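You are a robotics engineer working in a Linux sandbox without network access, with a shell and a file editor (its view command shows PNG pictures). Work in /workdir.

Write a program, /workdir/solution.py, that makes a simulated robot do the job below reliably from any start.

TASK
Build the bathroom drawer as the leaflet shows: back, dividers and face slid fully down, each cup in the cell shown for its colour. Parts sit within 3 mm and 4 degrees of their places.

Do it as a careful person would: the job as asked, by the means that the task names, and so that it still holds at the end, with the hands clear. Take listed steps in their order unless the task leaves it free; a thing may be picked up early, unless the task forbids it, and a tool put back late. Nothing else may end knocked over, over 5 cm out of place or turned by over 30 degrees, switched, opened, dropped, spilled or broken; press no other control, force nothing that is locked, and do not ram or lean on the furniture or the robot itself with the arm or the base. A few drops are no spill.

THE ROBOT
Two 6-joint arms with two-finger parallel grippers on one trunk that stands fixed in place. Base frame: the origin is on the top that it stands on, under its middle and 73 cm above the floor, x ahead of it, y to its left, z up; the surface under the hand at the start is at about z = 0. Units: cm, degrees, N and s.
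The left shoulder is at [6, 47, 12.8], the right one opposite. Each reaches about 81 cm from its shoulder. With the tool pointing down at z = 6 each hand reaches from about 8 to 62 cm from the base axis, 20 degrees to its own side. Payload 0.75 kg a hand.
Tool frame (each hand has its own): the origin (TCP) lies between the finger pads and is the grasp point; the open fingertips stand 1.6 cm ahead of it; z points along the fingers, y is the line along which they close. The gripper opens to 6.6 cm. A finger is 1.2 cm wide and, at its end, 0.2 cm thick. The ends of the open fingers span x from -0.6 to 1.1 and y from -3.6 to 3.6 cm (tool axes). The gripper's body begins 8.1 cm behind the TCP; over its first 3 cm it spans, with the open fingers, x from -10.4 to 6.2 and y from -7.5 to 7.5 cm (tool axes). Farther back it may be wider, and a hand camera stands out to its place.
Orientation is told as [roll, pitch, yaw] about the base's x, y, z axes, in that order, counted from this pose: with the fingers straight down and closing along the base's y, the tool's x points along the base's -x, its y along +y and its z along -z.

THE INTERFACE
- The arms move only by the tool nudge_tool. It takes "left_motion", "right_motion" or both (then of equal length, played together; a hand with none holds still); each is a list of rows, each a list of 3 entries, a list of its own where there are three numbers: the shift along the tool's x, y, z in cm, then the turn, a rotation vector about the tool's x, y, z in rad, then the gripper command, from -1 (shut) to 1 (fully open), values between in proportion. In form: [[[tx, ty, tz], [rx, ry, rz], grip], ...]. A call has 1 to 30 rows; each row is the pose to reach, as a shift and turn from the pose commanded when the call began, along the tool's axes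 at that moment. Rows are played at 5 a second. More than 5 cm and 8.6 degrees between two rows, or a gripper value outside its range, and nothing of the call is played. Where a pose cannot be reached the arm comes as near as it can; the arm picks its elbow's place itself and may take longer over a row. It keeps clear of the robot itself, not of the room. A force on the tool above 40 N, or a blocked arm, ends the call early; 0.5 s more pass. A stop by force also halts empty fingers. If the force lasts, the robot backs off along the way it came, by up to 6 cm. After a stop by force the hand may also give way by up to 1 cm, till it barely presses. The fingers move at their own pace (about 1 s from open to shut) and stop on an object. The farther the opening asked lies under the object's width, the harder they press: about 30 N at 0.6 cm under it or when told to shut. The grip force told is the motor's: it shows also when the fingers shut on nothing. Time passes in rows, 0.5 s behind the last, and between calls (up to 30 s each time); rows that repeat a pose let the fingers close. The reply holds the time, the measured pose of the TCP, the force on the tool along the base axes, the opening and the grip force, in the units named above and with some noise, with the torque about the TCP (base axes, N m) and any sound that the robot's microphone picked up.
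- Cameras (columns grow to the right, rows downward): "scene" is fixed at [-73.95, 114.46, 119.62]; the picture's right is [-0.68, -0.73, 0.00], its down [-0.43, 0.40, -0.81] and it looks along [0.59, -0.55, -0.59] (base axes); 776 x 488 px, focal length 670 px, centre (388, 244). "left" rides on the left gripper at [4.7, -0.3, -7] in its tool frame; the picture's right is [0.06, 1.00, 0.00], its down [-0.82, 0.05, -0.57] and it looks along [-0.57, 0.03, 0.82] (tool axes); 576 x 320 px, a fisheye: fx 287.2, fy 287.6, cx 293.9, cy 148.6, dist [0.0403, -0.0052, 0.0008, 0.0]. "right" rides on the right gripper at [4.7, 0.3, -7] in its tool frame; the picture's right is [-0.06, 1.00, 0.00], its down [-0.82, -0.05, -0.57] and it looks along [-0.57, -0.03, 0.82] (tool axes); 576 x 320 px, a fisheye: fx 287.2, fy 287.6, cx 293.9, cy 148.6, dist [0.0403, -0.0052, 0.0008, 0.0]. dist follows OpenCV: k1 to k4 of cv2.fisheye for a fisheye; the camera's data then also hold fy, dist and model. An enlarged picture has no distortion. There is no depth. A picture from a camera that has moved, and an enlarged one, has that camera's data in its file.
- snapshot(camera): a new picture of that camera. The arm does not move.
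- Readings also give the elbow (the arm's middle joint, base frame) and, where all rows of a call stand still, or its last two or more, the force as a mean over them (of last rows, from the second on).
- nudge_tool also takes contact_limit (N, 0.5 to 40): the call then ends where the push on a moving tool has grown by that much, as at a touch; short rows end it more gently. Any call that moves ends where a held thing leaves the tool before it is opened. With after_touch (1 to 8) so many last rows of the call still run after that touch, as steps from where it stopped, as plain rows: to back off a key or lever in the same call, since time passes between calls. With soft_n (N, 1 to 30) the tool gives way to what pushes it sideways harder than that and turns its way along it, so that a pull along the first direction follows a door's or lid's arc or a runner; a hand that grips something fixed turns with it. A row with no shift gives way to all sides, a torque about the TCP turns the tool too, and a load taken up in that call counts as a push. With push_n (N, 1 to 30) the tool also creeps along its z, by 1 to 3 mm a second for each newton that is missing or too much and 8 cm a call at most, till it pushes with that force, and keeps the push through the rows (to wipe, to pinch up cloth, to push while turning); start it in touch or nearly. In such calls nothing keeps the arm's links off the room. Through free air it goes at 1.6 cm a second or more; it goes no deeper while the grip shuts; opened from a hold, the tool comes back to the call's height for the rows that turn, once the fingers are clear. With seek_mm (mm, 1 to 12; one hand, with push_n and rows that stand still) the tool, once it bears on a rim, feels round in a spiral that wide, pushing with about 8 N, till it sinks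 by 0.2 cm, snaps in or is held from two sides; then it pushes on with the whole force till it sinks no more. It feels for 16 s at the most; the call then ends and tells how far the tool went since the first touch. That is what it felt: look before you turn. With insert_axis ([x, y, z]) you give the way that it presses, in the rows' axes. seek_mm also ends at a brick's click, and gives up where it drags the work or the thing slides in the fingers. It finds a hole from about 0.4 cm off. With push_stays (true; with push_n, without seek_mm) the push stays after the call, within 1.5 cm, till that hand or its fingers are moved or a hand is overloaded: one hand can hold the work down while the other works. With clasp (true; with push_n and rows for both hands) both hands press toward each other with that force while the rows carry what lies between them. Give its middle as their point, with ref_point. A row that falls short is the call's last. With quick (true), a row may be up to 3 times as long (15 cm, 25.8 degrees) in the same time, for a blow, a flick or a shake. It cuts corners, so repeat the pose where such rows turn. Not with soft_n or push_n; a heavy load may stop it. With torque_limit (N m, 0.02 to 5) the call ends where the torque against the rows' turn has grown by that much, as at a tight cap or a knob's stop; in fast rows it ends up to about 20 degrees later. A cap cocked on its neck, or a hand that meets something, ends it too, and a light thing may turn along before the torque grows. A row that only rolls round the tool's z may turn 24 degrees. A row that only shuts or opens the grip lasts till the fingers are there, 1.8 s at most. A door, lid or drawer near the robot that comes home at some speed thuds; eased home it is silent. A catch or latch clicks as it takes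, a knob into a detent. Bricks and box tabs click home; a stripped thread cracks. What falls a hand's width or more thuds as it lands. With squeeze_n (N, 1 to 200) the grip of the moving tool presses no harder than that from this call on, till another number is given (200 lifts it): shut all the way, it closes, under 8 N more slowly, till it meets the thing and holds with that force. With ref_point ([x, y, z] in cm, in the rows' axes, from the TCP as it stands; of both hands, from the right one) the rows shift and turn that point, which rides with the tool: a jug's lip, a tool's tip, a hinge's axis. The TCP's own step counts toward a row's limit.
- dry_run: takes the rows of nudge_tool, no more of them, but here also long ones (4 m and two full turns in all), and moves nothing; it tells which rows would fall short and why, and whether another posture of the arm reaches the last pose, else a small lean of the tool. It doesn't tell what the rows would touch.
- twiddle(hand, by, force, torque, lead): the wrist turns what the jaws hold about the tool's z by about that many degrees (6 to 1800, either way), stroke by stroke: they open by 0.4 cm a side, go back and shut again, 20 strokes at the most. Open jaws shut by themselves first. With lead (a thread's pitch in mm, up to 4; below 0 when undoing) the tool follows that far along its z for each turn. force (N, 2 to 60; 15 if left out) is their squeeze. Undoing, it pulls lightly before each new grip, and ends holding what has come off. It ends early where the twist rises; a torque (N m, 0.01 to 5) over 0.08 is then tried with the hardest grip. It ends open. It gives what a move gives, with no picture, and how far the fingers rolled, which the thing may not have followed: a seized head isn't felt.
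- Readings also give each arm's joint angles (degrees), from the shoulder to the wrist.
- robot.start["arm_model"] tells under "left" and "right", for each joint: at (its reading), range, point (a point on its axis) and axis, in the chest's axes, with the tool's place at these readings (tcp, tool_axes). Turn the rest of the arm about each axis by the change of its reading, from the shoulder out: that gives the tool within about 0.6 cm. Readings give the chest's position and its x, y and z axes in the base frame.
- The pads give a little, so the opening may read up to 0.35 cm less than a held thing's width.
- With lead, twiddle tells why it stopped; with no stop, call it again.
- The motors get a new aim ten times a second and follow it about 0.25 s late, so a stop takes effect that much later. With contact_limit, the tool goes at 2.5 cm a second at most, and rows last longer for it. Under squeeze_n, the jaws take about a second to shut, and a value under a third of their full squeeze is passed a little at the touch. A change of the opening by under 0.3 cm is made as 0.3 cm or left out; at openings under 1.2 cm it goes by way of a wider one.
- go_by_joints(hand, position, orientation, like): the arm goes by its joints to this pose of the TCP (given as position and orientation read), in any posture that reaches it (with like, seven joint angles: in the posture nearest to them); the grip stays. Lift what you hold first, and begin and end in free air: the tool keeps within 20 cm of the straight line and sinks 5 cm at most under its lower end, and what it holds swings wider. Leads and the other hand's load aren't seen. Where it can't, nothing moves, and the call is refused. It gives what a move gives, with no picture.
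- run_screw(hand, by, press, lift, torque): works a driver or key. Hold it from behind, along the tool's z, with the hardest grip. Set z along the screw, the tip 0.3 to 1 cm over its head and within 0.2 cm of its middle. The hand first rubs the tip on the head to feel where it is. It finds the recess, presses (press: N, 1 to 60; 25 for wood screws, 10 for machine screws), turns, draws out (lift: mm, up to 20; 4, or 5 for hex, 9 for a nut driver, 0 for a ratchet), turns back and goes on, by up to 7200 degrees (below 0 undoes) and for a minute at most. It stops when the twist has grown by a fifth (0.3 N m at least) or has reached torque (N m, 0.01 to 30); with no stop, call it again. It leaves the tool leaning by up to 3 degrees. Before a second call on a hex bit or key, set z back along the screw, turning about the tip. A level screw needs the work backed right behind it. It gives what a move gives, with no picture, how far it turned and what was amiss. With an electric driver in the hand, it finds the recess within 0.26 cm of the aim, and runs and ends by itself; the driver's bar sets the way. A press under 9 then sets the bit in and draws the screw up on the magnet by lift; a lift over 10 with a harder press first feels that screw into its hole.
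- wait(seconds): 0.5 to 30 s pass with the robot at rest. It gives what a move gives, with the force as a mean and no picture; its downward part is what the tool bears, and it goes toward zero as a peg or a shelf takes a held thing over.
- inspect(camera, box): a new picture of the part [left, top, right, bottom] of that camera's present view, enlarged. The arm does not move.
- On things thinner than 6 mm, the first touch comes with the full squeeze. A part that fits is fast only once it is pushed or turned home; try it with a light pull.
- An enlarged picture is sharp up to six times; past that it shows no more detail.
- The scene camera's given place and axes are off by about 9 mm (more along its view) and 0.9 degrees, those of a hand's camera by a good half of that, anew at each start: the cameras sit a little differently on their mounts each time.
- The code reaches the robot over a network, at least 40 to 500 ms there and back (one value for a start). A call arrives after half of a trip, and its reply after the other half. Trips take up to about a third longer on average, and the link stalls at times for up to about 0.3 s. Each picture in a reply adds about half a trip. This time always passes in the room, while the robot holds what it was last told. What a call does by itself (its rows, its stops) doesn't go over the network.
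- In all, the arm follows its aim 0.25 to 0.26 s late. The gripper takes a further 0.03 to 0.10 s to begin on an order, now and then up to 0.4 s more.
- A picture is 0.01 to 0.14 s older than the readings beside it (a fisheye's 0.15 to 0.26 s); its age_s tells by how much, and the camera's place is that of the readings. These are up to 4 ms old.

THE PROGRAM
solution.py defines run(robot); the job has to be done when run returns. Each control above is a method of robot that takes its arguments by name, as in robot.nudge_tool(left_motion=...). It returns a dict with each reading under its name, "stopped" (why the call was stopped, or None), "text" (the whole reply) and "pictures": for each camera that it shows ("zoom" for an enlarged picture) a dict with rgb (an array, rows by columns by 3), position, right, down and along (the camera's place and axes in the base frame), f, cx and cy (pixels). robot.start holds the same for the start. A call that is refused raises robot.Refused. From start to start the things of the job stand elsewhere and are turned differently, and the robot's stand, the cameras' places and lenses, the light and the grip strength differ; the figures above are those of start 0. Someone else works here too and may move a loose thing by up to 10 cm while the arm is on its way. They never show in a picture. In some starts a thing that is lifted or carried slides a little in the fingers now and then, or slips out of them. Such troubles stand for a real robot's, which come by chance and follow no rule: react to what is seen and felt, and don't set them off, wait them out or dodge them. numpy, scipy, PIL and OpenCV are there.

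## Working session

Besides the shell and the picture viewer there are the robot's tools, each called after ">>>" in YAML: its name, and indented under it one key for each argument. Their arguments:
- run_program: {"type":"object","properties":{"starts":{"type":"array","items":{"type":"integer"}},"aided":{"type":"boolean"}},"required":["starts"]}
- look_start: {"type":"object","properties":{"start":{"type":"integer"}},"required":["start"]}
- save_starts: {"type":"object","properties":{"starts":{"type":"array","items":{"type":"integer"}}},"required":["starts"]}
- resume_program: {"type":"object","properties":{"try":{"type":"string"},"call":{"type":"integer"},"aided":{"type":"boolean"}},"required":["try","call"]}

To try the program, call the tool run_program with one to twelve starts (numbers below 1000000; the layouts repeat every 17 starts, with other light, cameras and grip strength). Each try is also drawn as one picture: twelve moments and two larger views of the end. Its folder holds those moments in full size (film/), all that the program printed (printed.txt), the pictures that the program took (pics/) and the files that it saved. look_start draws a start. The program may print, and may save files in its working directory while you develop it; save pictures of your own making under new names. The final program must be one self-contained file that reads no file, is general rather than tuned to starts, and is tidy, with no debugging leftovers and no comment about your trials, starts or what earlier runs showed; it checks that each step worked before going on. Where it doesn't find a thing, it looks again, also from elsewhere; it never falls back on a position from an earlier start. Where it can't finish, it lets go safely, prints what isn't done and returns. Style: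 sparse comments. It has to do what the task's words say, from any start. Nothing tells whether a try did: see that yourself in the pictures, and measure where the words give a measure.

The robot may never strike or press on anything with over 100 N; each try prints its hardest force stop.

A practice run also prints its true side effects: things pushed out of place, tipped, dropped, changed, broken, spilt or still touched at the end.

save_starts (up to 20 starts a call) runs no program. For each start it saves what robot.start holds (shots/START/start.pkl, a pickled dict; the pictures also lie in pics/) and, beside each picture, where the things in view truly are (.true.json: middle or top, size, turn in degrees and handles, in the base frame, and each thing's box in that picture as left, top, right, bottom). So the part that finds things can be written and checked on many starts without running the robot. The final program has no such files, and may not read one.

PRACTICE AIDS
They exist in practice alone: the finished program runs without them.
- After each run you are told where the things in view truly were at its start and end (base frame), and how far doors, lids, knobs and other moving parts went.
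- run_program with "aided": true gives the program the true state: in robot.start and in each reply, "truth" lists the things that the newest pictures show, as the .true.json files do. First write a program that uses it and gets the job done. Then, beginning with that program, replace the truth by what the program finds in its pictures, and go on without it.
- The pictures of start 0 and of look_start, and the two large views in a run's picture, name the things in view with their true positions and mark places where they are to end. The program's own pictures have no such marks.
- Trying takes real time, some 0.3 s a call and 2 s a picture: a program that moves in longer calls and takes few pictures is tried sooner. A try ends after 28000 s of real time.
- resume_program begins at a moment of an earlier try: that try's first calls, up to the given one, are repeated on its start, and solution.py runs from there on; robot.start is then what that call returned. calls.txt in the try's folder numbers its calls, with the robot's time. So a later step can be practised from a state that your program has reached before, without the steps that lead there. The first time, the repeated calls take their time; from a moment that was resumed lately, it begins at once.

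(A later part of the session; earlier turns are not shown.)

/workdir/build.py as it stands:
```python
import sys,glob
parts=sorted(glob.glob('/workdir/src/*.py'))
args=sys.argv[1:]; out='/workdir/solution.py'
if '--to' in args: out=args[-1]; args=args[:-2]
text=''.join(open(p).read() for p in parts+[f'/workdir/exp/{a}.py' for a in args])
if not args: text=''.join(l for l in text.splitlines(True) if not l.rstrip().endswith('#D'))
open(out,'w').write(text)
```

```bash
cd /workdir && cat src/b_vision.py src/c_parts.py
```

```text
# ---------------------------------------------------------------- edge models and pictures

class Body:
    """Solid boxes and the edges to look for; rounded edges count only where they are the outline."""

    def __init__(self, boxes, edges, spacing=0.5, outline=(), solid=None):
        self.boxes = np.sort(np.array(boxes, float).reshape(-1, 2, 3), axis=1)
        self.solid = self.boxes if solid is None else np.sort(np.array(solid, float), axis=1)
        edges = list(edges) + [o[:2] for o in outline]
        self.edges = np.array(edges, float).reshape(-1, 2, 3)
        points, along, index = [], [], []
        for k, (a, b) in enumerate(self.edges):
            length = np.linalg.norm(b - a)
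            n = max(1, int(round(length / (spacing if length > 3 else 0.3))))
            points.append(a + np.outer((np.arange(n) + 0.5) / n, b - a))
            along.append(np.tile((b - a) / length, (n, 1)))
            index.append(np.full(n, k))
        self.points, self.along, self.index = np.vstack(points), np.vstack(along), np.concatenate(index)
        sides = np.zeros((len(self.edges), 2, 3))
        sides[len(sides) - len(outline):] = np.reshape([o[2:] for o in outline], (-1, 2, 3))
        self.sides = sides[self.index]
        self.enough = (0.18 if len(outline) else 0.3) * len(self.points)
        self.low, self.high = self.solid[:, 0].min(0), self.solid[:, 1].max(0)
        self.middle = (self.low + self.high) / 2
        self.corners = np.array(list(itertools.product(*zip(self.low, self.high))))


def box_edges(low, high):
    corners = list(itertools.product(*zip(low, high)))
    return [(a, b) for a, b in itertools.combinations(corners, 2)
            if sum(u != v for u, v in zip(a, b)) == 1]


def hidden_by(boxes, T, points, eye, shrink=0.03):
    Ti = inv(T)
    P, E = apply(Ti, points), apply(Ti, eye)
    d = P - E
    d = np.where(np.abs(d) < 1e-9, 1e-9, d)[:, None, :]
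    t0, t1 = (boxes[None, :, 0] + shrink - E) / d, (boxes[None, :, 1] - shrink - E) / d
    near, far = np.minimum(t0, t1).max(2), np.maximum(t0, t1).min(2)
    return ((near < far) & (near < 1) & (far > 0)).any(1)


def camera_pose(picture):
    u, _, vt = np.linalg.svd(np.column_stack([picture["right"], picture["down"], picture["along"]]))
    return pose(picture["position"], u @ vt)


class View:
    """An undistorted picture with its camera's pose as read."""

    def __init__(self, picture):
        self.rgb = np.ascontiguousarray(picture["rgb"], np.uint8)
        self.f, self.c = float(picture["f"]), np.array([picture["cx"], picture["cy"]], float) - 0.5
        self.read = camera_pose(picture)
        self.T = self.read.copy()
        self.size = np.array(self.rgb.shape[1::-1])
        self.blocked = np.zeros(self.rgb.shape[:2], bool)
        log = np.log(self.rgb.astype(np.float32) + 14)
        mix = np.array([[0.3, 0.5, 0.2], [1.1, -1.1, 0], [0.4, 0.4, -0.8]], np.float32)
        self.feature = cv2.GaussianBlur(log @ mix.T, (0, 0), 0.8)
        self.explained, self.maps, self.others = self.blocked.copy(), {}, []

    def pixels(self, C):
        return self.f * C[..., :2] / np.maximum(C[..., 2:], 1e-3) + self.c

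    def project(self, P):
        return self.pixels(apply(inv(self.T), P))

    def rays(self, uv):
        d = (np.asarray(uv, float) - self.c) / self.f
        d = np.concatenate([d, np.ones(d.shape[:-1] + (1,))], -1) @ self.T[:3, :3].T
        return d / np.linalg.norm(d, axis=-1, keepdims=True)

    def on_level(self, uv, z):
        d = self.rays(uv)
        return self.T[:3, 3] + d * ((z - self.T[2, 3]) / np.minimum(d[..., 2:], -1e-3))

    def shows(self, uv, border=3):
        ok = ((uv > border) & (uv < self.size - 1 - border)).all(-1)
        ij = np.where(ok[..., None], uv, 0).astype(int)
        return ok & ~self.blocked[ij[..., 1], ij[..., 0]]

    def colours(self, uv, image=None):
        uv = np.asarray(uv, np.float32).reshape(-1, 1, 2)
        image = self.rgb if image is None else image
        return cv2.remap(image, uv, None, cv2.INTER_LINEAR, borderMode=cv2.BORDER_REPLICATE)[:, 0]

    def edge_maps(self, blur):
        """Edge strength by direction, saturated and spread over about `blur` pixels."""
        if blur not in self.maps:
            smooth = cv2.GaussianBlur(self.feature, (0, 0), 0.7)
            gx, gy = (cv2.Sobel(smooth, cv2.CV_32F, a, 1 - a, scale=1 / 8) for a in (1, 0))
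            xx, yy, xy = (gx * gx).sum(2), (gy * gy).sum(2), (gx * gy).sum(2)
            strength = (xx + yy) / (xx + yy + 0.03 ** 2) * 255
            strength[self.blocked | self.explained] = 0
            angle = (deg(0.5 * np.arctan2(2 * xy, xx - yy)) % 180).astype(np.uint8)
            kernel = cv2.getStructuringElement(cv2.MORPH_ELLIPSE, (2 * int(blur) + 1,) * 2)
            maps = []
            for k in range(12):
                near = np.exp(-(wrap(np.arange(256) + 0.5 - 15 * k, 180) / 14) ** 2).astype(np.float32)
                m = cv2.GaussianBlur(strength * cv2.LUT(angle, near), (0, 0), 1.0).astype(np.uint8)
                maps.append(cv2.GaussianBlur(cv2.dilate(m, kernel), (0, 0), 0.6 * blur))
            self.maps[blur] = np.array(maps)
        return self.maps[blur]

    def edge_scores(self, P, D, poses, blur):
        """Edge support of sample points for each of many poses in the camera's frame."""
        maps, poses = self.edge_maps(blur), np.asarray(poses, np.float32)
        P, D, scores = P.astype(np.float32), D.astype(np.float32), []
        for part in np.array_split(poses, max(1, len(poses) * len(P) // 200000)):
            Rt = part[:, :3, :3].transpose(0, 2, 1)
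            C, A = P @ Rt + part[:, None, :3, 3], D @ Rt
            uv = self.pixels(C)
            t = A[..., :2] * C[..., 2:] - C[..., :2] * A[..., 2:]
            bins = np.rint(np.arctan2(t[..., 0], -t[..., 1]) * (12 / np.pi)).astype(int) % 12
            ok = ((uv >= 0) & (uv < self.size - 1)).all(-1) & (C[..., 2] > 1)
            ij = np.where(ok[..., None], uv + 0.5, 0).astype(int)
            scores.append((maps[bins, ij[..., 1], ij[..., 0]] * ok).mean(1) / 255)
        return np.concatenate(scores)

    def nearest_edges(self, uv, normal, reach):
        """Offsets along the normals to the most plausible edges, and their weights."""
        n = int(reach) + 2
        steps = np.arange(-n, n + 1, dtype=np.float32)
        tangent = normal[:, ::-1] * [-1, 1]
        profile = 0
        for side in (-2.0, 0.0, 2.0):
            grid = (uv + side * tangent)[:, None] + steps[None, :, None] * normal[:, None]
            profile = profile + cv2.remap(self.feature, grid.astype(np.float32), None, cv2.INTER_LINEAR,
                                          borderMode=cv2.BORDER_REPLICATE) / 3
        g = np.linalg.norm(profile[:, 2:] - profile[:, :-2], axis=2) / 2
        left, mid, right = g[:, :-2], g[:, 1:-1], g[:, 2:]
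        offset = steps[2:-2] + 0.5 * (left - right) / np.minimum(left - 2 * mid + right, -1e-9)
        merit = mid ** 2 / (mid ** 2 + 0.03 ** 2) * ((mid >= left) & (mid > right) & (mid > 0.011))
        best = np.argmax(merit * np.exp(-np.minimum(np.abs(offset) / (0.8 * reach), 9) ** 2), 1)
        rows = np.arange(len(uv))
        weight = merit[rows, best]
        return np.where(weight > 0, offset[rows, best], 0), weight


class Thing:
    def __init__(self, body, T, name=""):
        self.body, self.T, self.name = body, T, name
        self.goal = self.colour = None

    @property
    def middle(self):
        return apply(self.T, self.body.middle)


def visible_samples(view, thing, others=()):
    P = apply(thing.T, thing.body.points)
    C = apply(inv(view.T), P)
    facing = (thing.body.sides * (apply(inv(thing.T), view.T[:3, 3]) - thing.body.points)[:, None]).sum(2)
    keep = np.flatnonzero((C[:, 2] > 2) & view.shows(view.pixels(C)) & (facing.prod(1) <= 0))
    for other in [thing] + [o for o in others if o is not thing] + view.others:
        if len(keep):
            keep = keep[~hidden_by(other.body.boxes, other.T, P[keep], view.T[:3, 3])]
    return keep


def edge_lines(view, thing, keep):
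    """Pixels and normals of edge samples, how fully they show, their world points and the pixels' gradients by those."""
    P = apply(thing.T, thing.body.points[keep])
    C = apply(inv(view.T), P)
    A = thing.body.along[keep] @ (view.T[:3, :3].T @ thing.T[:3, :3]).T
    t = A[:, :2] * C[:, 2:] - C[:, :2] * A[:, 2:]
    length = np.linalg.norm(t, axis=1, keepdims=True) + 1e-9
    normal = t[:, ::-1] * [-1, 1] / length
    G = np.column_stack([normal, -(normal * C[:, :2]).sum(1) / C[:, 2]]) * (view.f / C[:, 2:])
    return view.pixels(C), normal, np.clip(length[:, 0] / C[:, 2] / 0.4, 0, 1), P, G @ view.T[:3, :3].T


def match_edges(view, thing, keep, reach):
    uv, normal, shown, P, G = edge_lines(view, thing, keep)
    offset, weight = view.nearest_edges(uv, normal, reach)
    return offset, weight * shown, P, G


def redundancy(body, keep):
    return np.sqrt(1 + np.bincount(body.index[keep])[body.index[keep]] / 8)


def vagueness(view, thing, others):
    """How far off, in cm, a thing's corners may be when fitted in this view."""
    keep = visible_samples(view, thing, others)
    H = np.eye(6) * 2.0
    if len(keep) >= 3:
        _, _, shown, P, G = edge_lines(view, thing, keep)
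        J = np.hstack([G, np.cross(P - thing.middle, G) / np.linalg.norm(thing.body.high - thing.body.middle)])
        H += J.T @ (J * (shown / redundancy(thing.body, keep))[:, None])
    return math.sqrt(np.trace(inv(H)))


class Free:
    """A pose that a fit may change, with how far it is thought to be off (cm, degrees)."""

    def __init__(self, owners, pivot, shift, turn, axes=None):
        self.owners = owners if isinstance(owners, list) else [owners]
        self.pivot = np.array(pivot, float)
        self.sigma = np.concatenate([np.broadcast_to(shift, 3), rad(np.broadcast_to(turn, 3))])
        self.axes = np.eye(3) if axes is None else axes
        self.moved = np.zeros(6)

    def motion(self, step):
        R = rot(self.axes @ step[3:])
        return pose(self.pivot + self.axes @ step[:3] - R @ self.pivot, R)

    def move(self, step):
        M = self.motion(step)
        for owner in self.owners:
            owner.T = M @ owner.T
        self.pivot = self.pivot + self.axes @ step[:3]
        self.moved = self.moved + step


def refine(pairs, frees, others=(), reaches=(10, 6, 4, 2.5, 2.5)):
    """Fit the free poses to the edges of (view, thing) pairs; returns their covariance."""
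    n = 6 * len(frees)
    prior = np.concatenate([1 / f.sigma ** 2 for f in frees])
    H = np.diag(prior)
    for reach in reaches:
        rows, offsets, weights = [np.zeros((0, n))], [np.zeros(0)], [np.zeros(0)]
        for view, thing in pairs:
            keep = visible_samples(view, thing, others)
            if len(keep) < 3:
                continue
            offset, weight, P, G = match_edges(view, thing, keep, reach)
            J = np.zeros((len(keep), n))
            for k, free in enumerate(frees):
                sign = any(o is thing for o in free.owners) - any(o is view for o in free.owners)
                J[:, 6 * k:6 * k + 6] = sign * np.hstack([G @ free.axes, np.cross(P - free.pivot, G) @ free.axes])
            rows.append(J), offsets.append(offset), weights.append(weight / redundancy(thing.body, keep))
        J, r, w = np.vstack(rows), np.concatenate(offsets), np.concatenate(weights)
        moved = np.concatenate([f.moved for f in frees])
        step = np.zeros(n)
        for scale in (0.6 * reach, 0.35 * reach, 0.25 * reach, 0.25 * reach):
            k = w / (1 + ((r - J @ step) / scale) ** 2) ** 2 / max(0.7, 0.2 * reach) ** 2
            H = J.T @ (J * k[:, None]) + np.diag(prior)
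            step = np.linalg.solve(H, J.T @ (k * r) - prior * moved)
        for k, free in enumerate(frees):
            free.move(step[6 * k:6 * k + 6])
    return inv(H)


def support(view, thing, others=()):
    """Share of the thing's visible edge samples that lie on an edge, and their number."""
    keep = visible_samples(view, thing, others)
    if len(keep) < 3:
        return 0.0, 0
    offset, weight, _, _ = match_edges(view, thing, keep, 2.5)
    return float(np.mean(np.sqrt(weight) * np.exp(-(offset / 1.3) ** 2))), len(keep)


def motions(free, steps):
    R = Rotation.from_rotvec(steps[:, 3:] @ free.axes.T).as_matrix()
    M = np.tile(np.eye(4), (len(steps), 1, 1))
    M[:, :3, :3], M[:, :3, 3] = R, free.pivot + steps[:, :3] @ free.axes.T - R @ free.pivot
    return M


def search(pairs, free, others=(), blur=5, count=4000, tries=4):
    """Find a pose that may be far off: score random guesses, improve the best, keep the one that fits."""
    rng = np.random.default_rng(1)
    samples = []
    for view, thing in pairs:
        keep = visible_samples(view, thing, others)
        if len(keep) >= 3:
            samples.append((view, thing, keep))
    total = sum(len(keep) for _, _, keep in samples)
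    if not total:
        return 0.0
    samples = [(v, t, keep[::1 + total // 220]) for v, t, keep in samples]

    def score(steps, spread):
        M, result = motions(free, steps), 0
        for view, thing, keep in samples:
            between = inv(M) if any(o is view for o in free.owners) else M
            result = result + len(keep) * view.edge_scores(
                thing.body.points[keep], thing.body.along[keep], inv(view.T) @ between @ thing.T, spread)
        return result / sum(len(s[2]) for s in samples) - 0.002 * ((steps / free.sigma) ** 2).sum(1)

    steps = rng.normal(size=(count, 6)) * free.sigma
    steps[0] = 0
    steps = steps[np.argsort(-score(steps, blur))[:12]]
    for width, spread in ((0.3, blur), (0.2, blur), (0.12, blur), (0.08, 2), (0.05, 2)):
        cloud = steps[:, None] + rng.normal(size=(len(steps), 50, 6)) * free.sigma * width
        cloud[:, 0] = steps
        scores = score(cloud.reshape(-1, 6), spread).reshape(len(steps), -1)
        steps = cloud[np.arange(len(steps)), scores.argmax(1)]
    start = [o.T for o in free.owners], free.pivot, free.moved
    results = []
    for step in [np.zeros(6), *steps[np.argsort(-scores.max(1))[:tries]]]:
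        free.move(step)
        refine(pairs, [free], others, (7, 5, 3.5, 2.5))
        shares = np.array([support(v, t, others) for v, t in pairs])
        fit = shares[:, 0] @ shares[:, 1] / max(shares[:, 1].sum(), 0.7 * total)
        results.append((fit - 0.002 * ((free.moved / free.sigma) ** 2).sum(),
                        ([o.T for o in free.owners], free.pivot, free.moved)))
        restore(free, start)
    fit, best = max(results, key=lambda r: r[0])
    restore(free, best)
    return float(fit)


def restore(free, state):
    for owner, T in zip(free.owners, state[0]):
        owner.T = T
    free.pivot, free.moved = state[1:]


def explain(view, things):
    """Leaves the edges of known things out of later searches in this picture."""
    mask = np.zeros(view.blocked.shape, np.uint8)
    for thing in things:
        keep = visible_samples(view, thing, things)
        P, D = apply(thing.T, thing.body.points[keep]), 0.3 * thing.body.along[keep] @ thing.T[:3, :3].T
        ends = np.stack([view.project(P - D), view.project(P + D)], 1)
        cv2.polylines(mask, list(np.rint(ends).astype(np.int32)), False, 1, 5)
    view.explained, view.maps = mask > 0, {}


def sweep(views, body, rests, spots, blur=6, samples=70):
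    """Edge evidence for a body in each resting pose (rows) with its middle over each spot (columns)."""
    total, weight = np.zeros((2, len(rests), len(spots)))
    tiles = np.unique(np.floor(spots[:, :2] / 14), axis=0, return_inverse=True)[1].ravel()
    for tile in np.unique(tiles):
        here = np.flatnonzero(tiles == tile)
        for k, rest in enumerate(rests):
            poses = np.tile(rest, (len(here), 1, 1))
            poses[:, :3, 3] += spots[here]
            middles = apply(rest, body.middle) + spots[here]
            for view in views:
                seen = view.shows(view.project(middles), 15)
                if not seen.any():
                    continue
                keep = visible_samples(view, Thing(body, shifted(rest, spots[here[seen]].mean(0))))
                if len(keep) < 20:
                    continue
                keep = keep[np.linspace(0, len(keep) - 1, samples).astype(int)]
                total[k, here[seen]] += view.edge_scores(body.points[keep], body.along[keep],
                                                         inv(view.T) @ poses[seen], blur)
                weight[k, here[seen]] += 1
    return total / (weight + 0.4)


def resting(body, R):
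    """The body turned by R, lying on z = 0 with its middle over the origin."""
    corners = np.array([c for box in body.solid for c in itertools.product(*zip(*box))]) @ R.T
    return pose([*-(R @ body.middle)[:2], -corners[:, 2].min()], R)


def grid(xs, ys, step):
    return np.array([(x, y, 0) for x in np.arange(*xs, step) for y in np.arange(*ys, step)], float)


def fit_of(views, thing, others, exposed=1.0):
    shares = np.array([(0, 0)] + [support(view, thing, others) for view in views])
    return float(shares[:, 0] @ shares[:, 1] / max(shares[:, 1].sum(), exposed * thing.body.enough))


# ---------------------------------------------------------------- the kit, measured in cm

BOARD_TOP = 1.2
FLOOR, RIM, PITCH = 0.6, 7.0, 6.05
LONG_ROWS, BACK_ROW, MIDDLE_ROW = (6.95, 13.0), 19.2, 9.975


def mirrored(items, signs=(-1, 1, 1)):
    return list(items) + [np.array(item) * signs for item in items]


def make_shell():
    """Origin: bottom middle of the outer front; y runs to the back."""
    wide, deep, inner, slot, front = 13.0, 20.7, 11.8, 12.3, 1.2
    cuts = [0] + [y + s * w for y, w in zip(LONG_ROWS + (BACK_ROW,), (0.33, 0.33, 0.48)) for s in (-1, 1)] + [deep]
    boxes = [((slot, 0, 0), (wide, deep, RIM - 0.2)), ((slot + 0.2, 0, 0), (wide, deep, RIM)),
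             ((7.95, -0.6, 0), (9.05, 0, 4.6))]
    edges = [((wide, 0, RIM), (wide, deep, RIM)), ((wide, 0, 0), (wide, deep, 0)),
             ((wide, 0, 0), (wide, 0, RIM)), ((wide, deep, 0), (wide, deep, RIM)),
             ((inner, front, FLOOR), (inner, front, RIM)), ((inner, deep, FLOOR), (inner, deep, RIM)),
             ((inner, 0, RIM), (wide, 0, RIM)), ((inner, deep, RIM), (wide, deep, RIM)),
             ((7.7, -0.6, 0), (7.7, -0.6, 4.5)), ((9.3, -0.6, 0), (9.3, -0.6, 4.5)), ((7.7, -0.6, 0), (9.3, -0.6, 0))]
    for k, (a, b) in enumerate(zip(cuts[::2], cuts[1::2])):
        top_a, top_b = a + 0.2 * (k > 0), b - 0.2 * (k < 3)
        boxes += [((inner, a, 0), (slot + 0.1, b, RIM - 0.2)), ((inner, top_a, 0), (slot, top_b, RIM))]
        if k < 3:
            edges += [((inner, max(top_a, front), RIM), (inner, top_b, RIM)), ((slot, top_a, RIM), (slot, top_b, RIM)),
                      ((inner, b, FLOOR), (inner, b, RIM - 0.2)), ((inner, max(a, front), FLOOR), (inner, b, FLOOR))]
        if k > 0:
            edges.append(((inner, a, FLOOR), (inner, a, RIM - 0.2)))
    across = [(inner, 0, RIM), (inner, front, RIM), (wide, 0, 0), (wide, deep, 0), (inner, deep, FLOOR),
              (inner, front, FLOOR)]
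    middle = [((-wide, 0, 0), (wide, deep, FLOOR)), ((-inner, 0, 0), (inner, front, RIM))]
    walls = [((inner, 0, 0), (wide, deep, RIM)), ((7.7, -0.6, 0), (9.3, 0, 5.3))]
    return Body(mirrored(boxes) + middle, mirrored(edges) + [((-x, y, z), (x, y, z)) for x, y, z in across],
                solid=mirrored(walls) + middle)


def make_divider(half, slots, slotted_top):
    """Origin: middle of the bottom edge."""
    t, height = 0.3, 4.5
    xs = [-half] + [c + s * 0.34 for c in slots for s in (-1, 1)] + [half]
    plain, slotted = (0, height) if slotted_top else (height, 0)
    root, mouth = (slotted + (plain - slotted) * d / height for d in (2.3, 0.2))
    boxes = [((-half, -t, plain), (half, t, root))]
    edges = [((-half, t, plain), (half, t, plain)), ((-half, t, 0), (-half, t, height)), ((half, t, 0), (half, t, height))]
    for a, b in zip(xs[::2], xs[1::2]):
        boxes.append(((a, -t, 0), (b, t, height)))
        edges.append(((a + 0.2 * (a > -half), t, slotted), (b - 0.2 * (b < half), t, slotted)))
    for a, b in zip(xs[1:-1:2], xs[2:-1:2]):
        edges += [((a, t, mouth), (a, t, root)), ((b, t, mouth), (b, t, root)), ((a, t, root), (b, t, root))]
    ends = [((x, -t, z), (x, t, z)) for x in (-half, half) for z in (0, height)]
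    return Body(boxes, mirrored(edges, (1, -1, 1)) + ends, solid=[((-half, -t, 0), (half, t, height))])


def make_face():
    """Origin: middle of the bottom edge of the side that meets the shell."""
    panel, bar = ((-14, -1.6, 0), (14, 0, 9.5)), ((-5.5, -4.1, 4.9), (5.5, -3.3, 5.7))
    slot = [((7.96, 0, 0.6), (7.96, 0, 5.5)), ((9.04, 0, 0.6), (9.04, 0, 5.5)), ((7.96, 0, 5.5), (9.04, 0, 5.5))]
    return Body([panel, bar] + mirrored([((4.4, -3.4, 4.95), (5.1, -1.6, 5.65))]),
                box_edges(*panel) + box_edges(*bar) + mirrored(slot))


def rounded_edge(a, b, radius, first, last, facets):
    """Outline edges of a quarter round that runs from a to b between two faces with these normals."""
    normals = [unit(np.multiply(first, math.cos(t)) + np.multiply(last, math.sin(t)))
               for t in np.linspace(0, math.pi / 2, 2 * facets + 1)]
    return [np.array([a + radius * n, b + radius * n, before, after])
            for before, n, after in zip(normals[::2], normals[1::2], normals[2::2])]


def make_cup():
    """Origin: middle of the bottom."""
    lip, out = ((2.47, -2.09, 6.13), (2.47, 2.09, 6.13)), np.array([1, 0, -0.033])
    outline = rounded_edge(*lip, 0.17, out, EZ, 2) + rounded_edge(*lip, 0.17, -out, EZ, 2)
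    outline += rounded_edge((2.06, -1.83, 0.37), (2.06, 1.83, 0.37), 0.37, out, -EZ, 2)
    outline += rounded_edge((1.89, 1.89, 0.4), (2.08, 2.08, 6), 0.55, out, rz(90) @ out, 3)
    wall = [np.array(((x - 0.1, 0.15 - x, z0), (x, x - 0.15, z1)))
            for z0, z1, x in ((0.2, 2, 2.3), (2, 4, 2.39), (4, 6.15, 2.48))]
    turns = [rz(90 * k).T for k in range(4)]
    return Body([((-2.2, -2.2, 0.1), (2.2, 2.2, 0.4))] + [box @ turn for turn in turns for box in wall], [], 0.4,
                [edge @ turn for turn in turns for edge in outline], [((-2.58, -2.58, 0), (2.58, 2.58, 6.2))])


def make_leaflet():
    """Origin: middle of the foot; x to the reader's right, y up the sheet."""
    def frame(x0, y0, x1, y1):
        c = [(x0, y0, 0), (x1, y0, 0), (x1, y1, 0), (x0, y1, 0)]
        return list(zip(c, c[1:] + c[:1]))
    lines = [((x, 0.7, 0), (x, 27.2, 0)) for x in (-10.2, -0.15, 9.85)] + [((-20, 13.95, 0), (20, 13.95, 0))]
    drawing = frame(10.65, 3.72, 19.2, 10.52) + [((13.15, 2.5, 0), (16.7, 2.5, 0)), ((10.3, 3.2, 0), (19.5, 3.2, 0))]
    return Body([((-21, 0, -0.6), (21, 30, -0.1))], frame(-21, 0, 21, 30) + lines + drawing * 3, 1.0,
                solid=[((-21, 0, -6), (21, 30, 0))])


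def make_fingers(width):
    """The fingertips' outline as the hand's own camera sees it, in the tool frame."""
    y = width / 2 - 0.01
    edges = [((0.83, y, 1.61), (-0.15, y, 1.61)), ((0.83, y + 0.22, 1.61), (1.43, y + 1.53, -1.39)),
             ((-0.15, y, 1.61), (-1.97, y + 0.51, -3.39))]
    return Body([((0, 0, -30), (0.1, 0.1, -29))], mirrored(edges, (1, -1, 1)), 0.3)


SHELL, FACE, CUP, LEAFLET = make_shell(), make_face(), make_cup(), make_leaflet()
LONG = make_divider(12.25, (-PITCH, 0, PITCH), True)
SHORT = make_divider(8.7, (-PITCH / 2, PITCH / 2), False)
BACK = Body([((-12.25, -0.45, 0), (12.25, 0.45, 6.4))], box_edges((-12.25, -0.45, 0), (12.25, 0.45, 6.4)))

# Where each plate's rack stands on the board.
RACKS = [("back", BACK, (0, -28.83)), ("long divider", LONG, (0, -20.03)), ("long divider", LONG, (0, -24.33)),
         ("short divider", SHORT, (2, 19.03)), ("short divider", SHORT, (2, 23.03)),
         ("short divider", SHORT, (2, 27.03)), ("face", FACE, (0, -33.3))]


# The raised counter beside the board, and the space that is left to what lies on it.
COUNTER = [((4, 60, 0), (80, 140, 19.5)), ((22, 65, 0), (80, 140, 30))]


def make_board():
    slab, blocks = ((-15, -39, 0), (15, 39, BOARD_TOP)), []
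    for _, body, (x, y) in RACKS:
        (_, near, _), (half, far, _) = body.boxes[0]
        for end in (x - half + 1.4, x + half - 1.4):
            for a, b in ((far + 0.09, far + 0.86), (near - 0.86, near - 0.09)):
                blocks.append(((end - 0.9, y + a, BOARD_TOP), (end + 0.9, y + b, BOARD_TOP + 1.6)))
    edges = [e for box in [slab] + blocks for e in box_edges(*box) if min(e[0][2], e[1][2]) == box[1][2]]
    board = Body([slab] + blocks, edges, 0.7)
    board.solid = np.vstack([board.solid, COUNTER])
    return board


BOARD = make_board()


def cell_middle(column, row):
    return np.array([(column - 1.5) * PITCH, MIDDLE_ROW + (row - 1) * PITCH, FLOOR])
```

```bash
cd /workdir && cat src/g_grasp.py; cat exp/harness.py; cat dev.py
```

```text
# ---------------------------------------------------------------- choosing grips

class Grip:
    """The tool's pose in a body's frame; `inserts` tells whether the part can be put in with it.

    With a skew the hand comes in leaning, and the part turns flat between the pads as it is lifted."""

    skew, spare = 0, 0.24

    def __init__(self, point, approach, across, width, cost, inserts=False, play=1.5):
        self.T = pose(point, axes_zy(approach, across))
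        self.width, self.cost, self.inserts, self.kind = width, cost, inserts, self
        self.opening = round(min(6.6, width + play), 1)

    def skewed(self, skew):
        grip = copy.copy(self)
        grip.skew, grip.opening = skew, round(min(6.6, self.opening + 0.045 * abs(skew)), 1)
        return grip

    def on(self, thing):
        return thing.T @ self.T @ pose(R=rx(self.skew))


WEIGHT = {LONG: 0.4, SHORT: 0.3, BACK: 0.85, FACE: 2.8, CUP: 0.3}


def plate_grips(body):
    (_, near, _), (half, far, height) = body.solid[0]
    thick, y, heavy = far - near, (near + far) / 2, WEIGHT[body]
    depth = 0.45 if body is FACE else 0.9
    offsets = {LONG: (1.6, 3, 4.4, 7.8, 10), SHORT: (0, 1.3, 4.7, 6.5)}.get(body, (0, 2, 4, 6.3, 10.8))
    offsets = sorted({s * x for x in offsets for s in (-1, 1)})
    grips = []
    for side in (-1, 1):
        for x, tilt in itertools.product(offsets, (0, 12, -12, 24, -24, 36, -36, 50, -50, 65, -65)):
            cost = (0.08 + 0.12 * heavy) * abs(x) + 0.3 * (tilt / 20) ** 2
            grips.append(Grip((x, y, height - depth), ry(tilt) @ -EZ, side * EY, thick, cost, True))
            grips.append(Grip((x, y, 0.9), ry(tilt) @ EZ, side * EY, thick, cost + 0.5))
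            if abs(tilt) < 15 and body is not FACE:
                grips.append(Grip((x, y, height + 0.1), ry(tilt) @ -EZ, side * EY, thick, cost + 2, True, 0.9))
        for end, z, tilt in itertools.product((-1, 1), (0.3, 0.7), (0, 30, -30)):
            grips.append(Grip((end * (half - 1), y, z * height), ry(tilt) @ EX * -end, side * EY, thick, 1.5 + 1.6 * heavy))
        if height < 6.5:
            for x, face, tilt in itertools.product(offsets, (-1, 1), (0, 20, -20)):
                approach = rz(tilt) @ EY * face
                point = np.array([x, y + face * (thick / 2 - 0.08 - 0.55 * abs(approach[0])), height / 2]) - 1.62 * approach
                grips.append(Grip(point, approach, side * EZ, height, 3 + 0.2 * abs(x) + abs(tilt) / 15))
        if body is FACE:
            grips += [Grip((0, -3.7, 5.3), rz(tilt) @ EY, side * EZ, 0.8, 2.5 + abs(tilt) / 15) for tilt in (0, 15, -15)]
    return grips


def cup_grips():
    grips = []
    for quarter, side in itertools.product(range(4), (-1, 1)):
        turn = rz(90 * quarter)
        for tilt, z in itertools.product((0, 12, 24, 36, 48), (4.75, 5.3)):
            if tilt or quarter < 2:
                approach = turn @ ry(tilt) @ -EZ
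                grips.append(Grip(np.array([0, 0, z]) - 1.2 * approach, approach, turn @ EY * side, 5.15,
                                  0.3 * (tilt / 20) ** 2 + 0.7 * (z - 4.75), True))
        for tilt, z in itertools.product((45, 60, 75, 90, 110, 135, 160, 180), (1.8, 3.3, 4.6)):
            approach = turn @ ry(tilt) @ -EZ
            grips.append(Grip(np.array([0, 0, z]) - 0.6 * approach, approach, turn @ EY * side, 4.85 + z / 18, 1 + tilt / 200))
        for tilt in (0, 20, -20, 35, -35):
            approach = turn @ rz(tilt) @ EX
            point = 3.1 * EZ - (2.47 / math.cos(rad(tilt)) - 0.3) * approach
            grips.append(Grip(point, approach, EZ * side, 6.2, 5 + abs(tilt) / 50))
    return grips


@functools.lru_cache(maxsize=None)
def grips_of(body):
    """All grips in which the open hand is clear of the body itself."""
    room = Room([Thing(body, np.eye(4))])
    grips = cup_grips() if body is CUP else plate_grips(body)
    for grip in grips:
        balls = moved_balls(grip.T, hand_balls(grip.opening))
        grip.clear = room.clearance(balls[:PALM_BALLS]) > 0.7 and room.clearance(balls[PALM_BALLS:]) > 0.02
    return sorted((g for g in grips if g.clear), key=lambda g: g.cost)


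def strain(arm, q):
    """How bad a posture is: a stretched elbow, joints near their ends, a straight wrist, the foot near, a setback."""
    bend, spare = q[2] - arm.given.crank, arm.linkage.chain.room(q)
    return ((max(0, 45 - bend) / 22) ** 2 + max(0, 14 - spare) / 12 + 3 * max(0, 4 - spare)
            + max(0, 28 - q[4]) / 15 + 0.3 * arm.crowding(q) + 12 * arm.shunning(q))


def reach_cost(arm, poses, opening, room, margin):
    """Cost of passing the hand through these poses, or infinity."""
    qs, tightest = [], 9
    for T in poses:
        q = arm.linkage.ik(T, 1.5)
        if q is None or (qs and np.abs(q - qs[-1]).max() > 50):
            return math.inf
        qs.append(q)
    for q in qs:
        balls = arm_balls(arm, q, hand_balls(opening))
        tightest = min(tightest, room.clearance(balls))
        if tightest < margin:
            return math.inf
    return max(strain(arm, q) for q in qs) + max(0, 1 - tightest) + 20 * max(0, min(0.3, margin + 0.15) - tightest)


def backed(T, distance):
    return T @ pose([0, 0, -distance])


@functools.lru_cache(maxsize=None)
def hands_on(body):
    return np.array([np.vstack([moved_balls(backed(g.T, d), hand_balls(g.opening)) for d in (0, 3)]) for g in grips_of(body)])


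@functools.lru_cache(maxsize=1000)
def hands_apart(body, grip):
    """Clearance between a hand on the body and a second one in each grip, also while either comes or goes."""
    room, hands = Room([Thing(hand_body(grip.opening), backed(grip.T, d)) for d in (0, 3)]), hands_on(body)
    return dict(zip(grips_of(body), room.distances(hands.reshape(-1, 4)).reshape(len(hands), -1).min(1)))


def twist_on(grip, body, R):
    """Torque of the body's weight on a grip, weighted by how badly fingers bear it."""
    torque = grip.T[:3, :3].T @ np.cross(body.middle - grip.T[:3, 3], R.T @ -EZ) * WEIGHT[body]
    return float(np.linalg.norm(torque * [0.3, 1, 0.5]))


MEETING_TURNS = [rz(a) @ ry(b) @ rx(c) for a in range(0, 360, 20) for b in (0, 20, -20, 45, -45, 80, -80)
                 for c in (0, 30, -30, 60, -60, 90, -90, 135, -135, 180)]


def meeting(body, giver, given, taker, taken, room):
    """A pose in the air where both hands can hold the body, with its cost."""
    span = unit(taker.given.shoulder - giver.given.shoulder)
    between, options = (given.T[:3, 3] + taken.T[:3, 3]) / 2, []
    for R in MEETING_TURNS:
        a, b = R @ given.T[:3, 2], R @ taken.T[:3, 2]
        if a @ span > -0.25 and b @ span < 0.25 and max(a[2], b[2]) < 0.35:
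            options.append((0.15 * (twist_on(given, body, R) + twist_on(taken, body, R)) + 0.5 * (b - a) @ span, R))
    best = math.inf, None
    for cost, R in sorted(options, key=lambda o: o[0])[:40]:
        for x, y, z in itertools.product((27, 21, 33), (0, 6, -6), (17, 22, 28)):
            T = pose(np.array([x, y, z]) - R @ between, R)
            qs = [arm.linkage.ik(backed(T @ grip.T, d), 8) for arm, grip in ((giver, given), (taker, taken)) for d in (0, 7)]
            if any(q is None for q in qs) or max(np.abs(qs[0] - qs[1]).max(), np.abs(qs[2] - qs[3]).max()) > 40:
                continue
            total = cost + strain(giver, qs[0]) + strain(taker, qs[2]) + 0.05 * z
            if total >= best[0]:
                continue
            first, second = arm_balls(giver, qs[0], hand_balls(given.opening)), arm_balls(taker, qs[2], hand_balls(taken.opening))
            if (room.clearance(np.vstack([first, second, moved_balls(T, body_balls(body))])) > 3
                    and Room(arm_things(giver, qs[0])[1:]).clearance(second) > 3
                    and Room(arm_things(taker, qs[2])[1:]).clearance(first) > 3):
                best = total, T
    return best


class Goal:
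    """A place in the shell for a part, in each of the turns that come to the same.

    Gates are the spans of height over the seat in which the part may catch on something."""

    def __init__(self, name, body, point, turns, gates, colour=None):
        self.name, self.body, self.gates, self.colour = name, body, gates, colour
        self.poses, self.key = [pose(point, rz(a)) for a in turns], tuple(point)
        inward = np.clip((0, MIDDLE_ROW, 0) - np.multiply(point, (1, 1, 0)), -0.8, 0.8)
        self.hover = {CUP: inward, FACE: -EY}.get(body, 0) + (RIM - point[2] + 2.5) * EZ


def release_height(body, grip, T, room):
    """How far over its seat a part has to be let go for the fingers to stay clear."""
    heights, spare = (np.arange(0, 2.2, 0.3), 0.22) if body is CUP else ((0,), grip.spare)
    for height in heights:
        if room.clearance(moved_balls(shifted(T, height * EZ) @ grip.T, hand_balls(parting(grip)))) > spare:
            return height
    return None


def parting(grip):
    return round(min(6.6, grip.width + 0.8), 1)


def placing(arm, grip, goal, shell, room):
    """Cost, seat (in the shell's frame) and release height of the best way to put the part in with this grip."""
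    best = math.inf, None, None
    for seat in goal.poses if grip.inserts else ():
        T = shell.T @ seat
        if arm.linkage.ik(T @ grip.T) is None:
            continue
        height = release_height(goal.body, grip, T, room)
        if height is not None:
            low = shifted(T, height * EZ) @ grip.T
            poses = [backed(low, 4), low, shifted(T, 4 * EZ) @ grip.T, shell.T @ shifted(seat, goal.hover) @ grip.T]
            cost = reach_cost(arm, poses, parting(grip), room, grip.spare / 2) + 0.4 * height + grip.cost
            best = min(best, (cost, seat, height), key=lambda b: b[0])
    return best


def pick_poses(grip, thing):
    T = grip.on(thing)
    return [backed(T, 6), backed(T, 3), T, shifted(T, 4 * EZ)]


def picking(arm, grip, thing, room):
    margin = -0.1 if thing.body is not CUP and grip.width > 4 else 0.15
    return reach_cost(arm, pick_poses(grip, thing), grip.opening, room, margin) + grip.cost + abs(grip.skew) / 10


def first_holds(arms, thing, room):
    """The ways to get hold of a thing as (cost, arm, grip); leaning ones too where it is hard to get at."""
    holds = []
    for lean in (0, 6) if abs(thing.T[2, 2]) > 0.9 else (0, 7, 14, 21):
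        grips = [g.skewed(skew) for g in grips_of(thing.body) for skew in {lean, -lean} if g.width < 4 or not lean]
        for cost, arm, grip in ((picking(arm, grip, thing, room), arm, grip) for arm in arms for grip in grips):
            if cost < math.inf and arm.permits([arm.linkage.ik(T, 1.5) for T in pick_poses(grip, thing)], 0.8):
                holds.append((cost, arm, grip))
        if any(hold[0] < 2.5 for hold in holds):
            break
    return holds


def setting_down(arm, grip, T, room):
    low = shifted(T, 0.15 * EZ) @ grip.T
    return reach_cost(arm, [backed(low, 4), low, shifted(low, 4 * EZ)], grip.opening, room, 0.3) + grip.cost


HANDOVER, RELAY, HAND_GAP = 4.0, 2.5, 1.2


def cheapest(holds, arm=None):
    return sorted((hold for hold in holds if arm in (None, hold[1])), key=lambda hold: hold[0])


def best_chain(body, firsts, lasts, room, bound=math.inf):
    """The cheapest way from a first hold to a last one through one or two handovers.

    Holds are (cost, arm, grip); returns the cost and a list of (arm, grip, meeting pose)."""
    chains = []
    for arm in dict.fromkeys(hold[1] for hold in firsts):
        mine = cheapest(firsts, arm)
        for last_cost, taker, last in cheapest(lasts, arm.other)[:90]:
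            gaps = [hands_apart(body, last)[g.kind] if g.kind else hands_apart(body, g)[last] for _, _, g in mine]
            fitting = [(cost + HANDOVER + max(0, 3 - apart) + last_cost, [(arm, grip), (taker, last)])
                       for (cost, _, grip), apart in zip(mine, gaps) if apart > HAND_GAP]
            chains += sorted(fitting, key=lambda c: c[0])[:6]
        for (cost, _, grip), (last_cost, _, last) in itertools.product(mine[:6], cheapest(lasts, arm)[:12]):
            before, after = hands_apart(body, grip.kind or grip), hands_apart(body, last)
            middles = [g for g in grips_of(body) if min(before[g], after[g]) > HAND_GAP + 0.5][:4]
            chains += [(cost + g.cost + 2 * HANDOVER + last_cost, [(arm, grip), (arm.other, g), (arm, last)]) for g in middles]

    @functools.lru_cache(maxsize=None)
    def passing(giver, given, taken):
        return meeting(body, giver, given, giver.other, taken, room)

    best = bound, None
    for tried, (cost, holds) in enumerate(sorted(chains, key=lambda c: c[0])):
        if cost >= best[0] or tried >= (15 if best[1] else 80):
            break
        steps = [holds[0] + (None,)]
        for (giver, given), (taker, taken) in zip(holds, holds[1:]):
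            extra, T = passing(giver, given.kind or given, taken)
            cost += extra
            steps.append((taker, taken, T))
            if T is None:
                break
        best = min(best, (cost, steps), key=lambda b: b[0])
    return best


# ---- development harness: records every call, saves overlays and checkpoints
import pickle, time as _time, json as _json, os as _os, traceback as _tb
class Recorder:
    def __init__(s, robot):
        s._r=robot; s.start=robot.start; s.Refused=robot.Refused; s.log=[]; s.t0=_time.time(); s.first=0; s.clock=0
    def __getattr__(s,name):
        def f(**kw):
            try: r=getattr(s._r,name)(**kw)
            except s.Refused as e:
                s.log.append((name,kw,e.args)); print('REFUSED',name,str(e)[:150]); raise
            q=dict(r); q['pictures']={k:{a:(b if a!='rgb' else cv2.imencode('.png',b,[cv2.IMWRITE_PNG_COMPRESSION,1])[1]) for a,b in p.items()} for k,p in (r.get('pictures') or {}).items()}
            s.clock=r.get('clock',s.clock)
            if r.get('stopped'): print('  STOP',len(s.log)+s.first,name,str(r['stopped'])[:160])
            odd={k:v for k,v in r.items() if 'sound' in k or 'hear' in k}
            if odd: print('  SOUND',len(s.log)+s.first,odd)
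            s.log.append((name,kw,q)); return r
        return f
    def save(s,extra=None): pickle.dump((s.start,s.log,extra),open('rec.pkl','wb'))
def delta(A,B):
    D=inv(A)@B; return '['+' '.join(f'{10*v:.1f}' for v in D[:3,3])+'mm '+' '.join(f'{v:.1f}' for v in deg(rotvec(D[:3,:3])))+'d]'
_N=[0]
def dbg(views,things,others,label):
    ims=[]
    for view in views:
        im=np.ascontiguousarray(view.rgb[...,::-1])
        for t in things:
            keep=visible_samples(view,t,others)
            if len(keep)<3: continue
            off,w,P,G=match_edges(view,t,keep,2.5)
            for p,o,ww in zip(view.project(P),off,w):
                cv2.circle(im,(int(round(p[0]*4)),int(round(p[1]*4))),4,(0,255,0) if ww>0 and abs(o)<1.2 else (0,0,255),-1,cv2.LINE_AA,2)
        ims.append(im)
    _N[0]+=1; im=np.hstack(ims); cv2.putText(im,f'{_N[0]} '+label[:40],(4,16),0,0.55,(255,255,0),1,cv2.LINE_AA)
    _os.makedirs('d',exist_ok=True); cv2.imwrite(f'd/{_N[0]:03d}.jpg',im); print(f'  #{_N[0]}',label)
_CONST=dict(SHELL=SHELL,FACE=FACE,CUP=CUP,LEAFLET=LEAFLET,LONG=LONG,SHORT=SHORT,BACK=BACK,BOARD=BOARD)
class _P(pickle.Pickler):
    def persistent_id(s,o):
        if isinstance(o,Recorder): return 'robot'
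        if isinstance(o,type) and globals().get(o.__name__) is o and not o.__module__.startswith(('scipy','numpy')): return 'class:'+o.__name__
        for k,v in _CONST.items():
            if o is v: return k
class _U(pickle.Unpickler):
    def persistent_load(s,k): return REC if k=='robot' else globals()[k.replace('class:','')]
def checkpoint(job,name):
    n=len(REC.log)+REC.first; print(f'== call {n} t={REC.clock} {name}')
    keep=job.views
    if name!='surveyed': job.views=[]
    for v in job.views: v.maps={}
    with open(f'ck{n}.pkl','wb') as f: _P(f).dump((name,job))
    job.views=keep
_run=run
def run(robot):
    global REC
    np.set_printoptions(precision=2,suppress=True,linewidth=170)
    REC=Recorder(robot)
    import sys; out=sys.stdout; sys.stdout=open('log.txt','w',buffering=1)
    try:
        if robot.start.get('clock',0)>1:
            folder,n=open('/workdir/resume.txt').read().split(); REC.first=int(n)
            name,job=_U(open(f'/workdir/runs/{folder}/ck{n}.pkl','rb')).load()
            if name=='surveyed': job.find_parts()
            print('Not done:',job.build()); job.finish()
        else: _run(REC)
    except Exception: print(_tb.format_exc()[-900:])
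    finally:
        REC.save(); print('calls',len(REC.log),'pics',sum(c[0]=='inspect' for c in REC.log),'t',REC.clock,'real',round(_time.time()-REC.t0),'cpu',round(_time.process_time()))
        sys.stdout.close(); sys.stdout=out; L=open('log.txt').read().splitlines()
        print(' | '.join([l.strip()[:70] for l in L if l.startswith(('  TROUBLE','  DROPPED'))][:5]+[l[:200] for l in L if l.startswith(('Not done','The dr'))]+[l[:150] for l in L[-3:] if 'Error' in l or 'Trouble' in l or 'NoWay' in l]+L[-1:]))
import pickle, json, glob, sys, time
import numpy as np, cv2
np.set_printoptions(precision=3,suppress=True,linewidth=170)
def load(*names):
    g={}
    for n in names: exec(compile(open(f'/workdir/src/{n}.py').read(),n,'exec'),g)
    return g
def montage(ims, cols, out, size=None):
    if size: ims=[cv2.resize(i,size,interpolation=cv2.INTER_AREA) for i in ims]
    h=max(i.shape[0] for i in ims); w=max(i.shape[1] for i in ims)
    rows=(len(ims)+cols-1)//cols
    M=np.zeros((rows*h,cols*w,3),np.uint8)
    for k,i in enumerate(ims):
        M[k//cols*h:k//cols*h+i.shape[0],k%cols*w:k%cols*w+i.shape[1]]=i
    cv2.imwrite(out,M)
def overlay(g,view,things,others=(),label='',scale=1):
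    im=np.ascontiguousarray(view.rgb[...,::-1])
    if scale!=1: im=cv2.resize(im,None,fx=scale,fy=scale,interpolation=cv2.INTER_CUBIC)
    for t in things:
        keep=g['visible_samples'](view,t,others)
        if len(keep)<3: continue
        off,w,P,G=g['match_edges'](view,t,keep,2.5)
        for uv,o,ww in zip(view.project(P),off,w):
            c=(0,255,0) if ww>0 and abs(o)<1.2 else (0,0,255)
            p=(uv+0.5)*scale-0.5
            cv2.circle(im,(int(round(p[0]*4)),int(round(p[1]*4))),4,c,-1,cv2.LINE_AA,2)
    cv2.putText(im,label,(4,16),0,0.55,(255,255,0),1,cv2.LINE_AA)
    return im
def allsrc(): return load(*[p.split('/')[-1][:-3] for p in sorted(glob.glob('/workdir/src/*.py'))])
def decode(p):
    p=dict(p); p['rgb']=cv2.imdecode(p['rgb'],1); return p
def scene_from(g,run):
    start,log,X=pickle.load(open(f'/workdir/runs/{run}/rec.pkl','rb'))
    class R: pass
    R.start=start; s=g['Scene'](R); arms={a.side:a for a in s.arms}
    for a in s.arms: a.linkage=g['Linkage'](a.given,a.linkage.given_mount,X['errors'][a.side]); a.q=a.linkage.ik(g['pose']([24,34*np.sign(a.given.shoulder[1]),30],g['DOWN']))
    B={'board':'BOARD','back':'BACK','long divider':'LONG','short divider':'SHORT','face':'FACE','shell':'SHELL','leaflet':'LEAFLET'}
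    s.things=[g['Thing'](g[B.get(n,'CUP')],T,n) for n,T in X['things']]; s.board=s.things[0]; s.shell=[t for t in s.things if t.name=='shell'][0]
    pics=[c[2]['pictures']['zoom'] for c in log if c[0]=='inspect']
    for side,read,T,q,others in X['views']:
        p=[p for p in pics if np.abs(p['position']-read[:3,3]).max()<1e-6][0]
        v=g['View'](decode(p)); v.T=T; v.q=q; v.arm=arms[side]; v.blocked=v.arm.finger_mask(v); v.others=[g['lump'](b,T) for b,T in others]; s.views.append(v)
    s.mounts={a:(a.linkage.mount,g['whitener'](np.zeros((6,6)),.05,.3)) for a in s.arms}
    return s
def truth_of(g,s,st):
    tr=json.load(open(f'/workdir/shots/{st%17}/pics/000_scene.true.json'))['things']
    b=[o for o in tr if 'board' in o['name']]; b=b[0] if b else dict(centre=[31.5,4],yaw=-90)
    F=s.board.T@g['inv'](g['pose']([*b['centre'][:2],0],g['rz'](b['yaw']+90)))
    return [(o['name'],g['apply'](F,o['centre']),o['yaw'],o['tilt']) for o in tr]
SURVEYS={int(r.split('start')[1]):r.split('/')[-1] for r in sorted(glob.glob('/workdir/runs/00[78]_*'))}
def harness():
    import subprocess; subprocess.run([sys.executable,'/workdir/build.py','harness','--to','/tmp/sol_dev.py'])
    g={'__name__':'sol'}; exec(compile(open('/tmp/sol_dev.py').read(),'/tmp/sol_dev.py','exec'),g); return g
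def restore_job(g,run,n):
    class R: pass
    g['REC']=R()
    return g['_U'](open(f'/workdir/runs/{run}/ck{n}.pkl','rb')).load()[1]
def views_in(g,job,run,first=0):
    """call number -> View with the pose that the job's calibration gives"""
    start,log,X=pickle.load(open(f'/workdir/runs/{run}/rec.pkl','rb')); out={}; last=start
    for n,(name,kw,r) in enumerate(log):
        if name=='inspect':
            for a in job.arms: a.note(last)
            arm=getattr(job,kw['camera']); v=g['View'](decode(r['pictures']['zoom']))
            v.arm,v.q=arm,arm.joints_at(v.read@g['inv'](arm.linkage.given_mount),arm.q); v.T=arm.linkage.fk(v.q)@arm.linkage.mount
            v.blocked,v.others=arm.finger_mask(v),g['arm_things'](arm.other); out[n+1+first]=v
        elif isinstance(r,dict) and 'clock' in r: last=r
    return out
```

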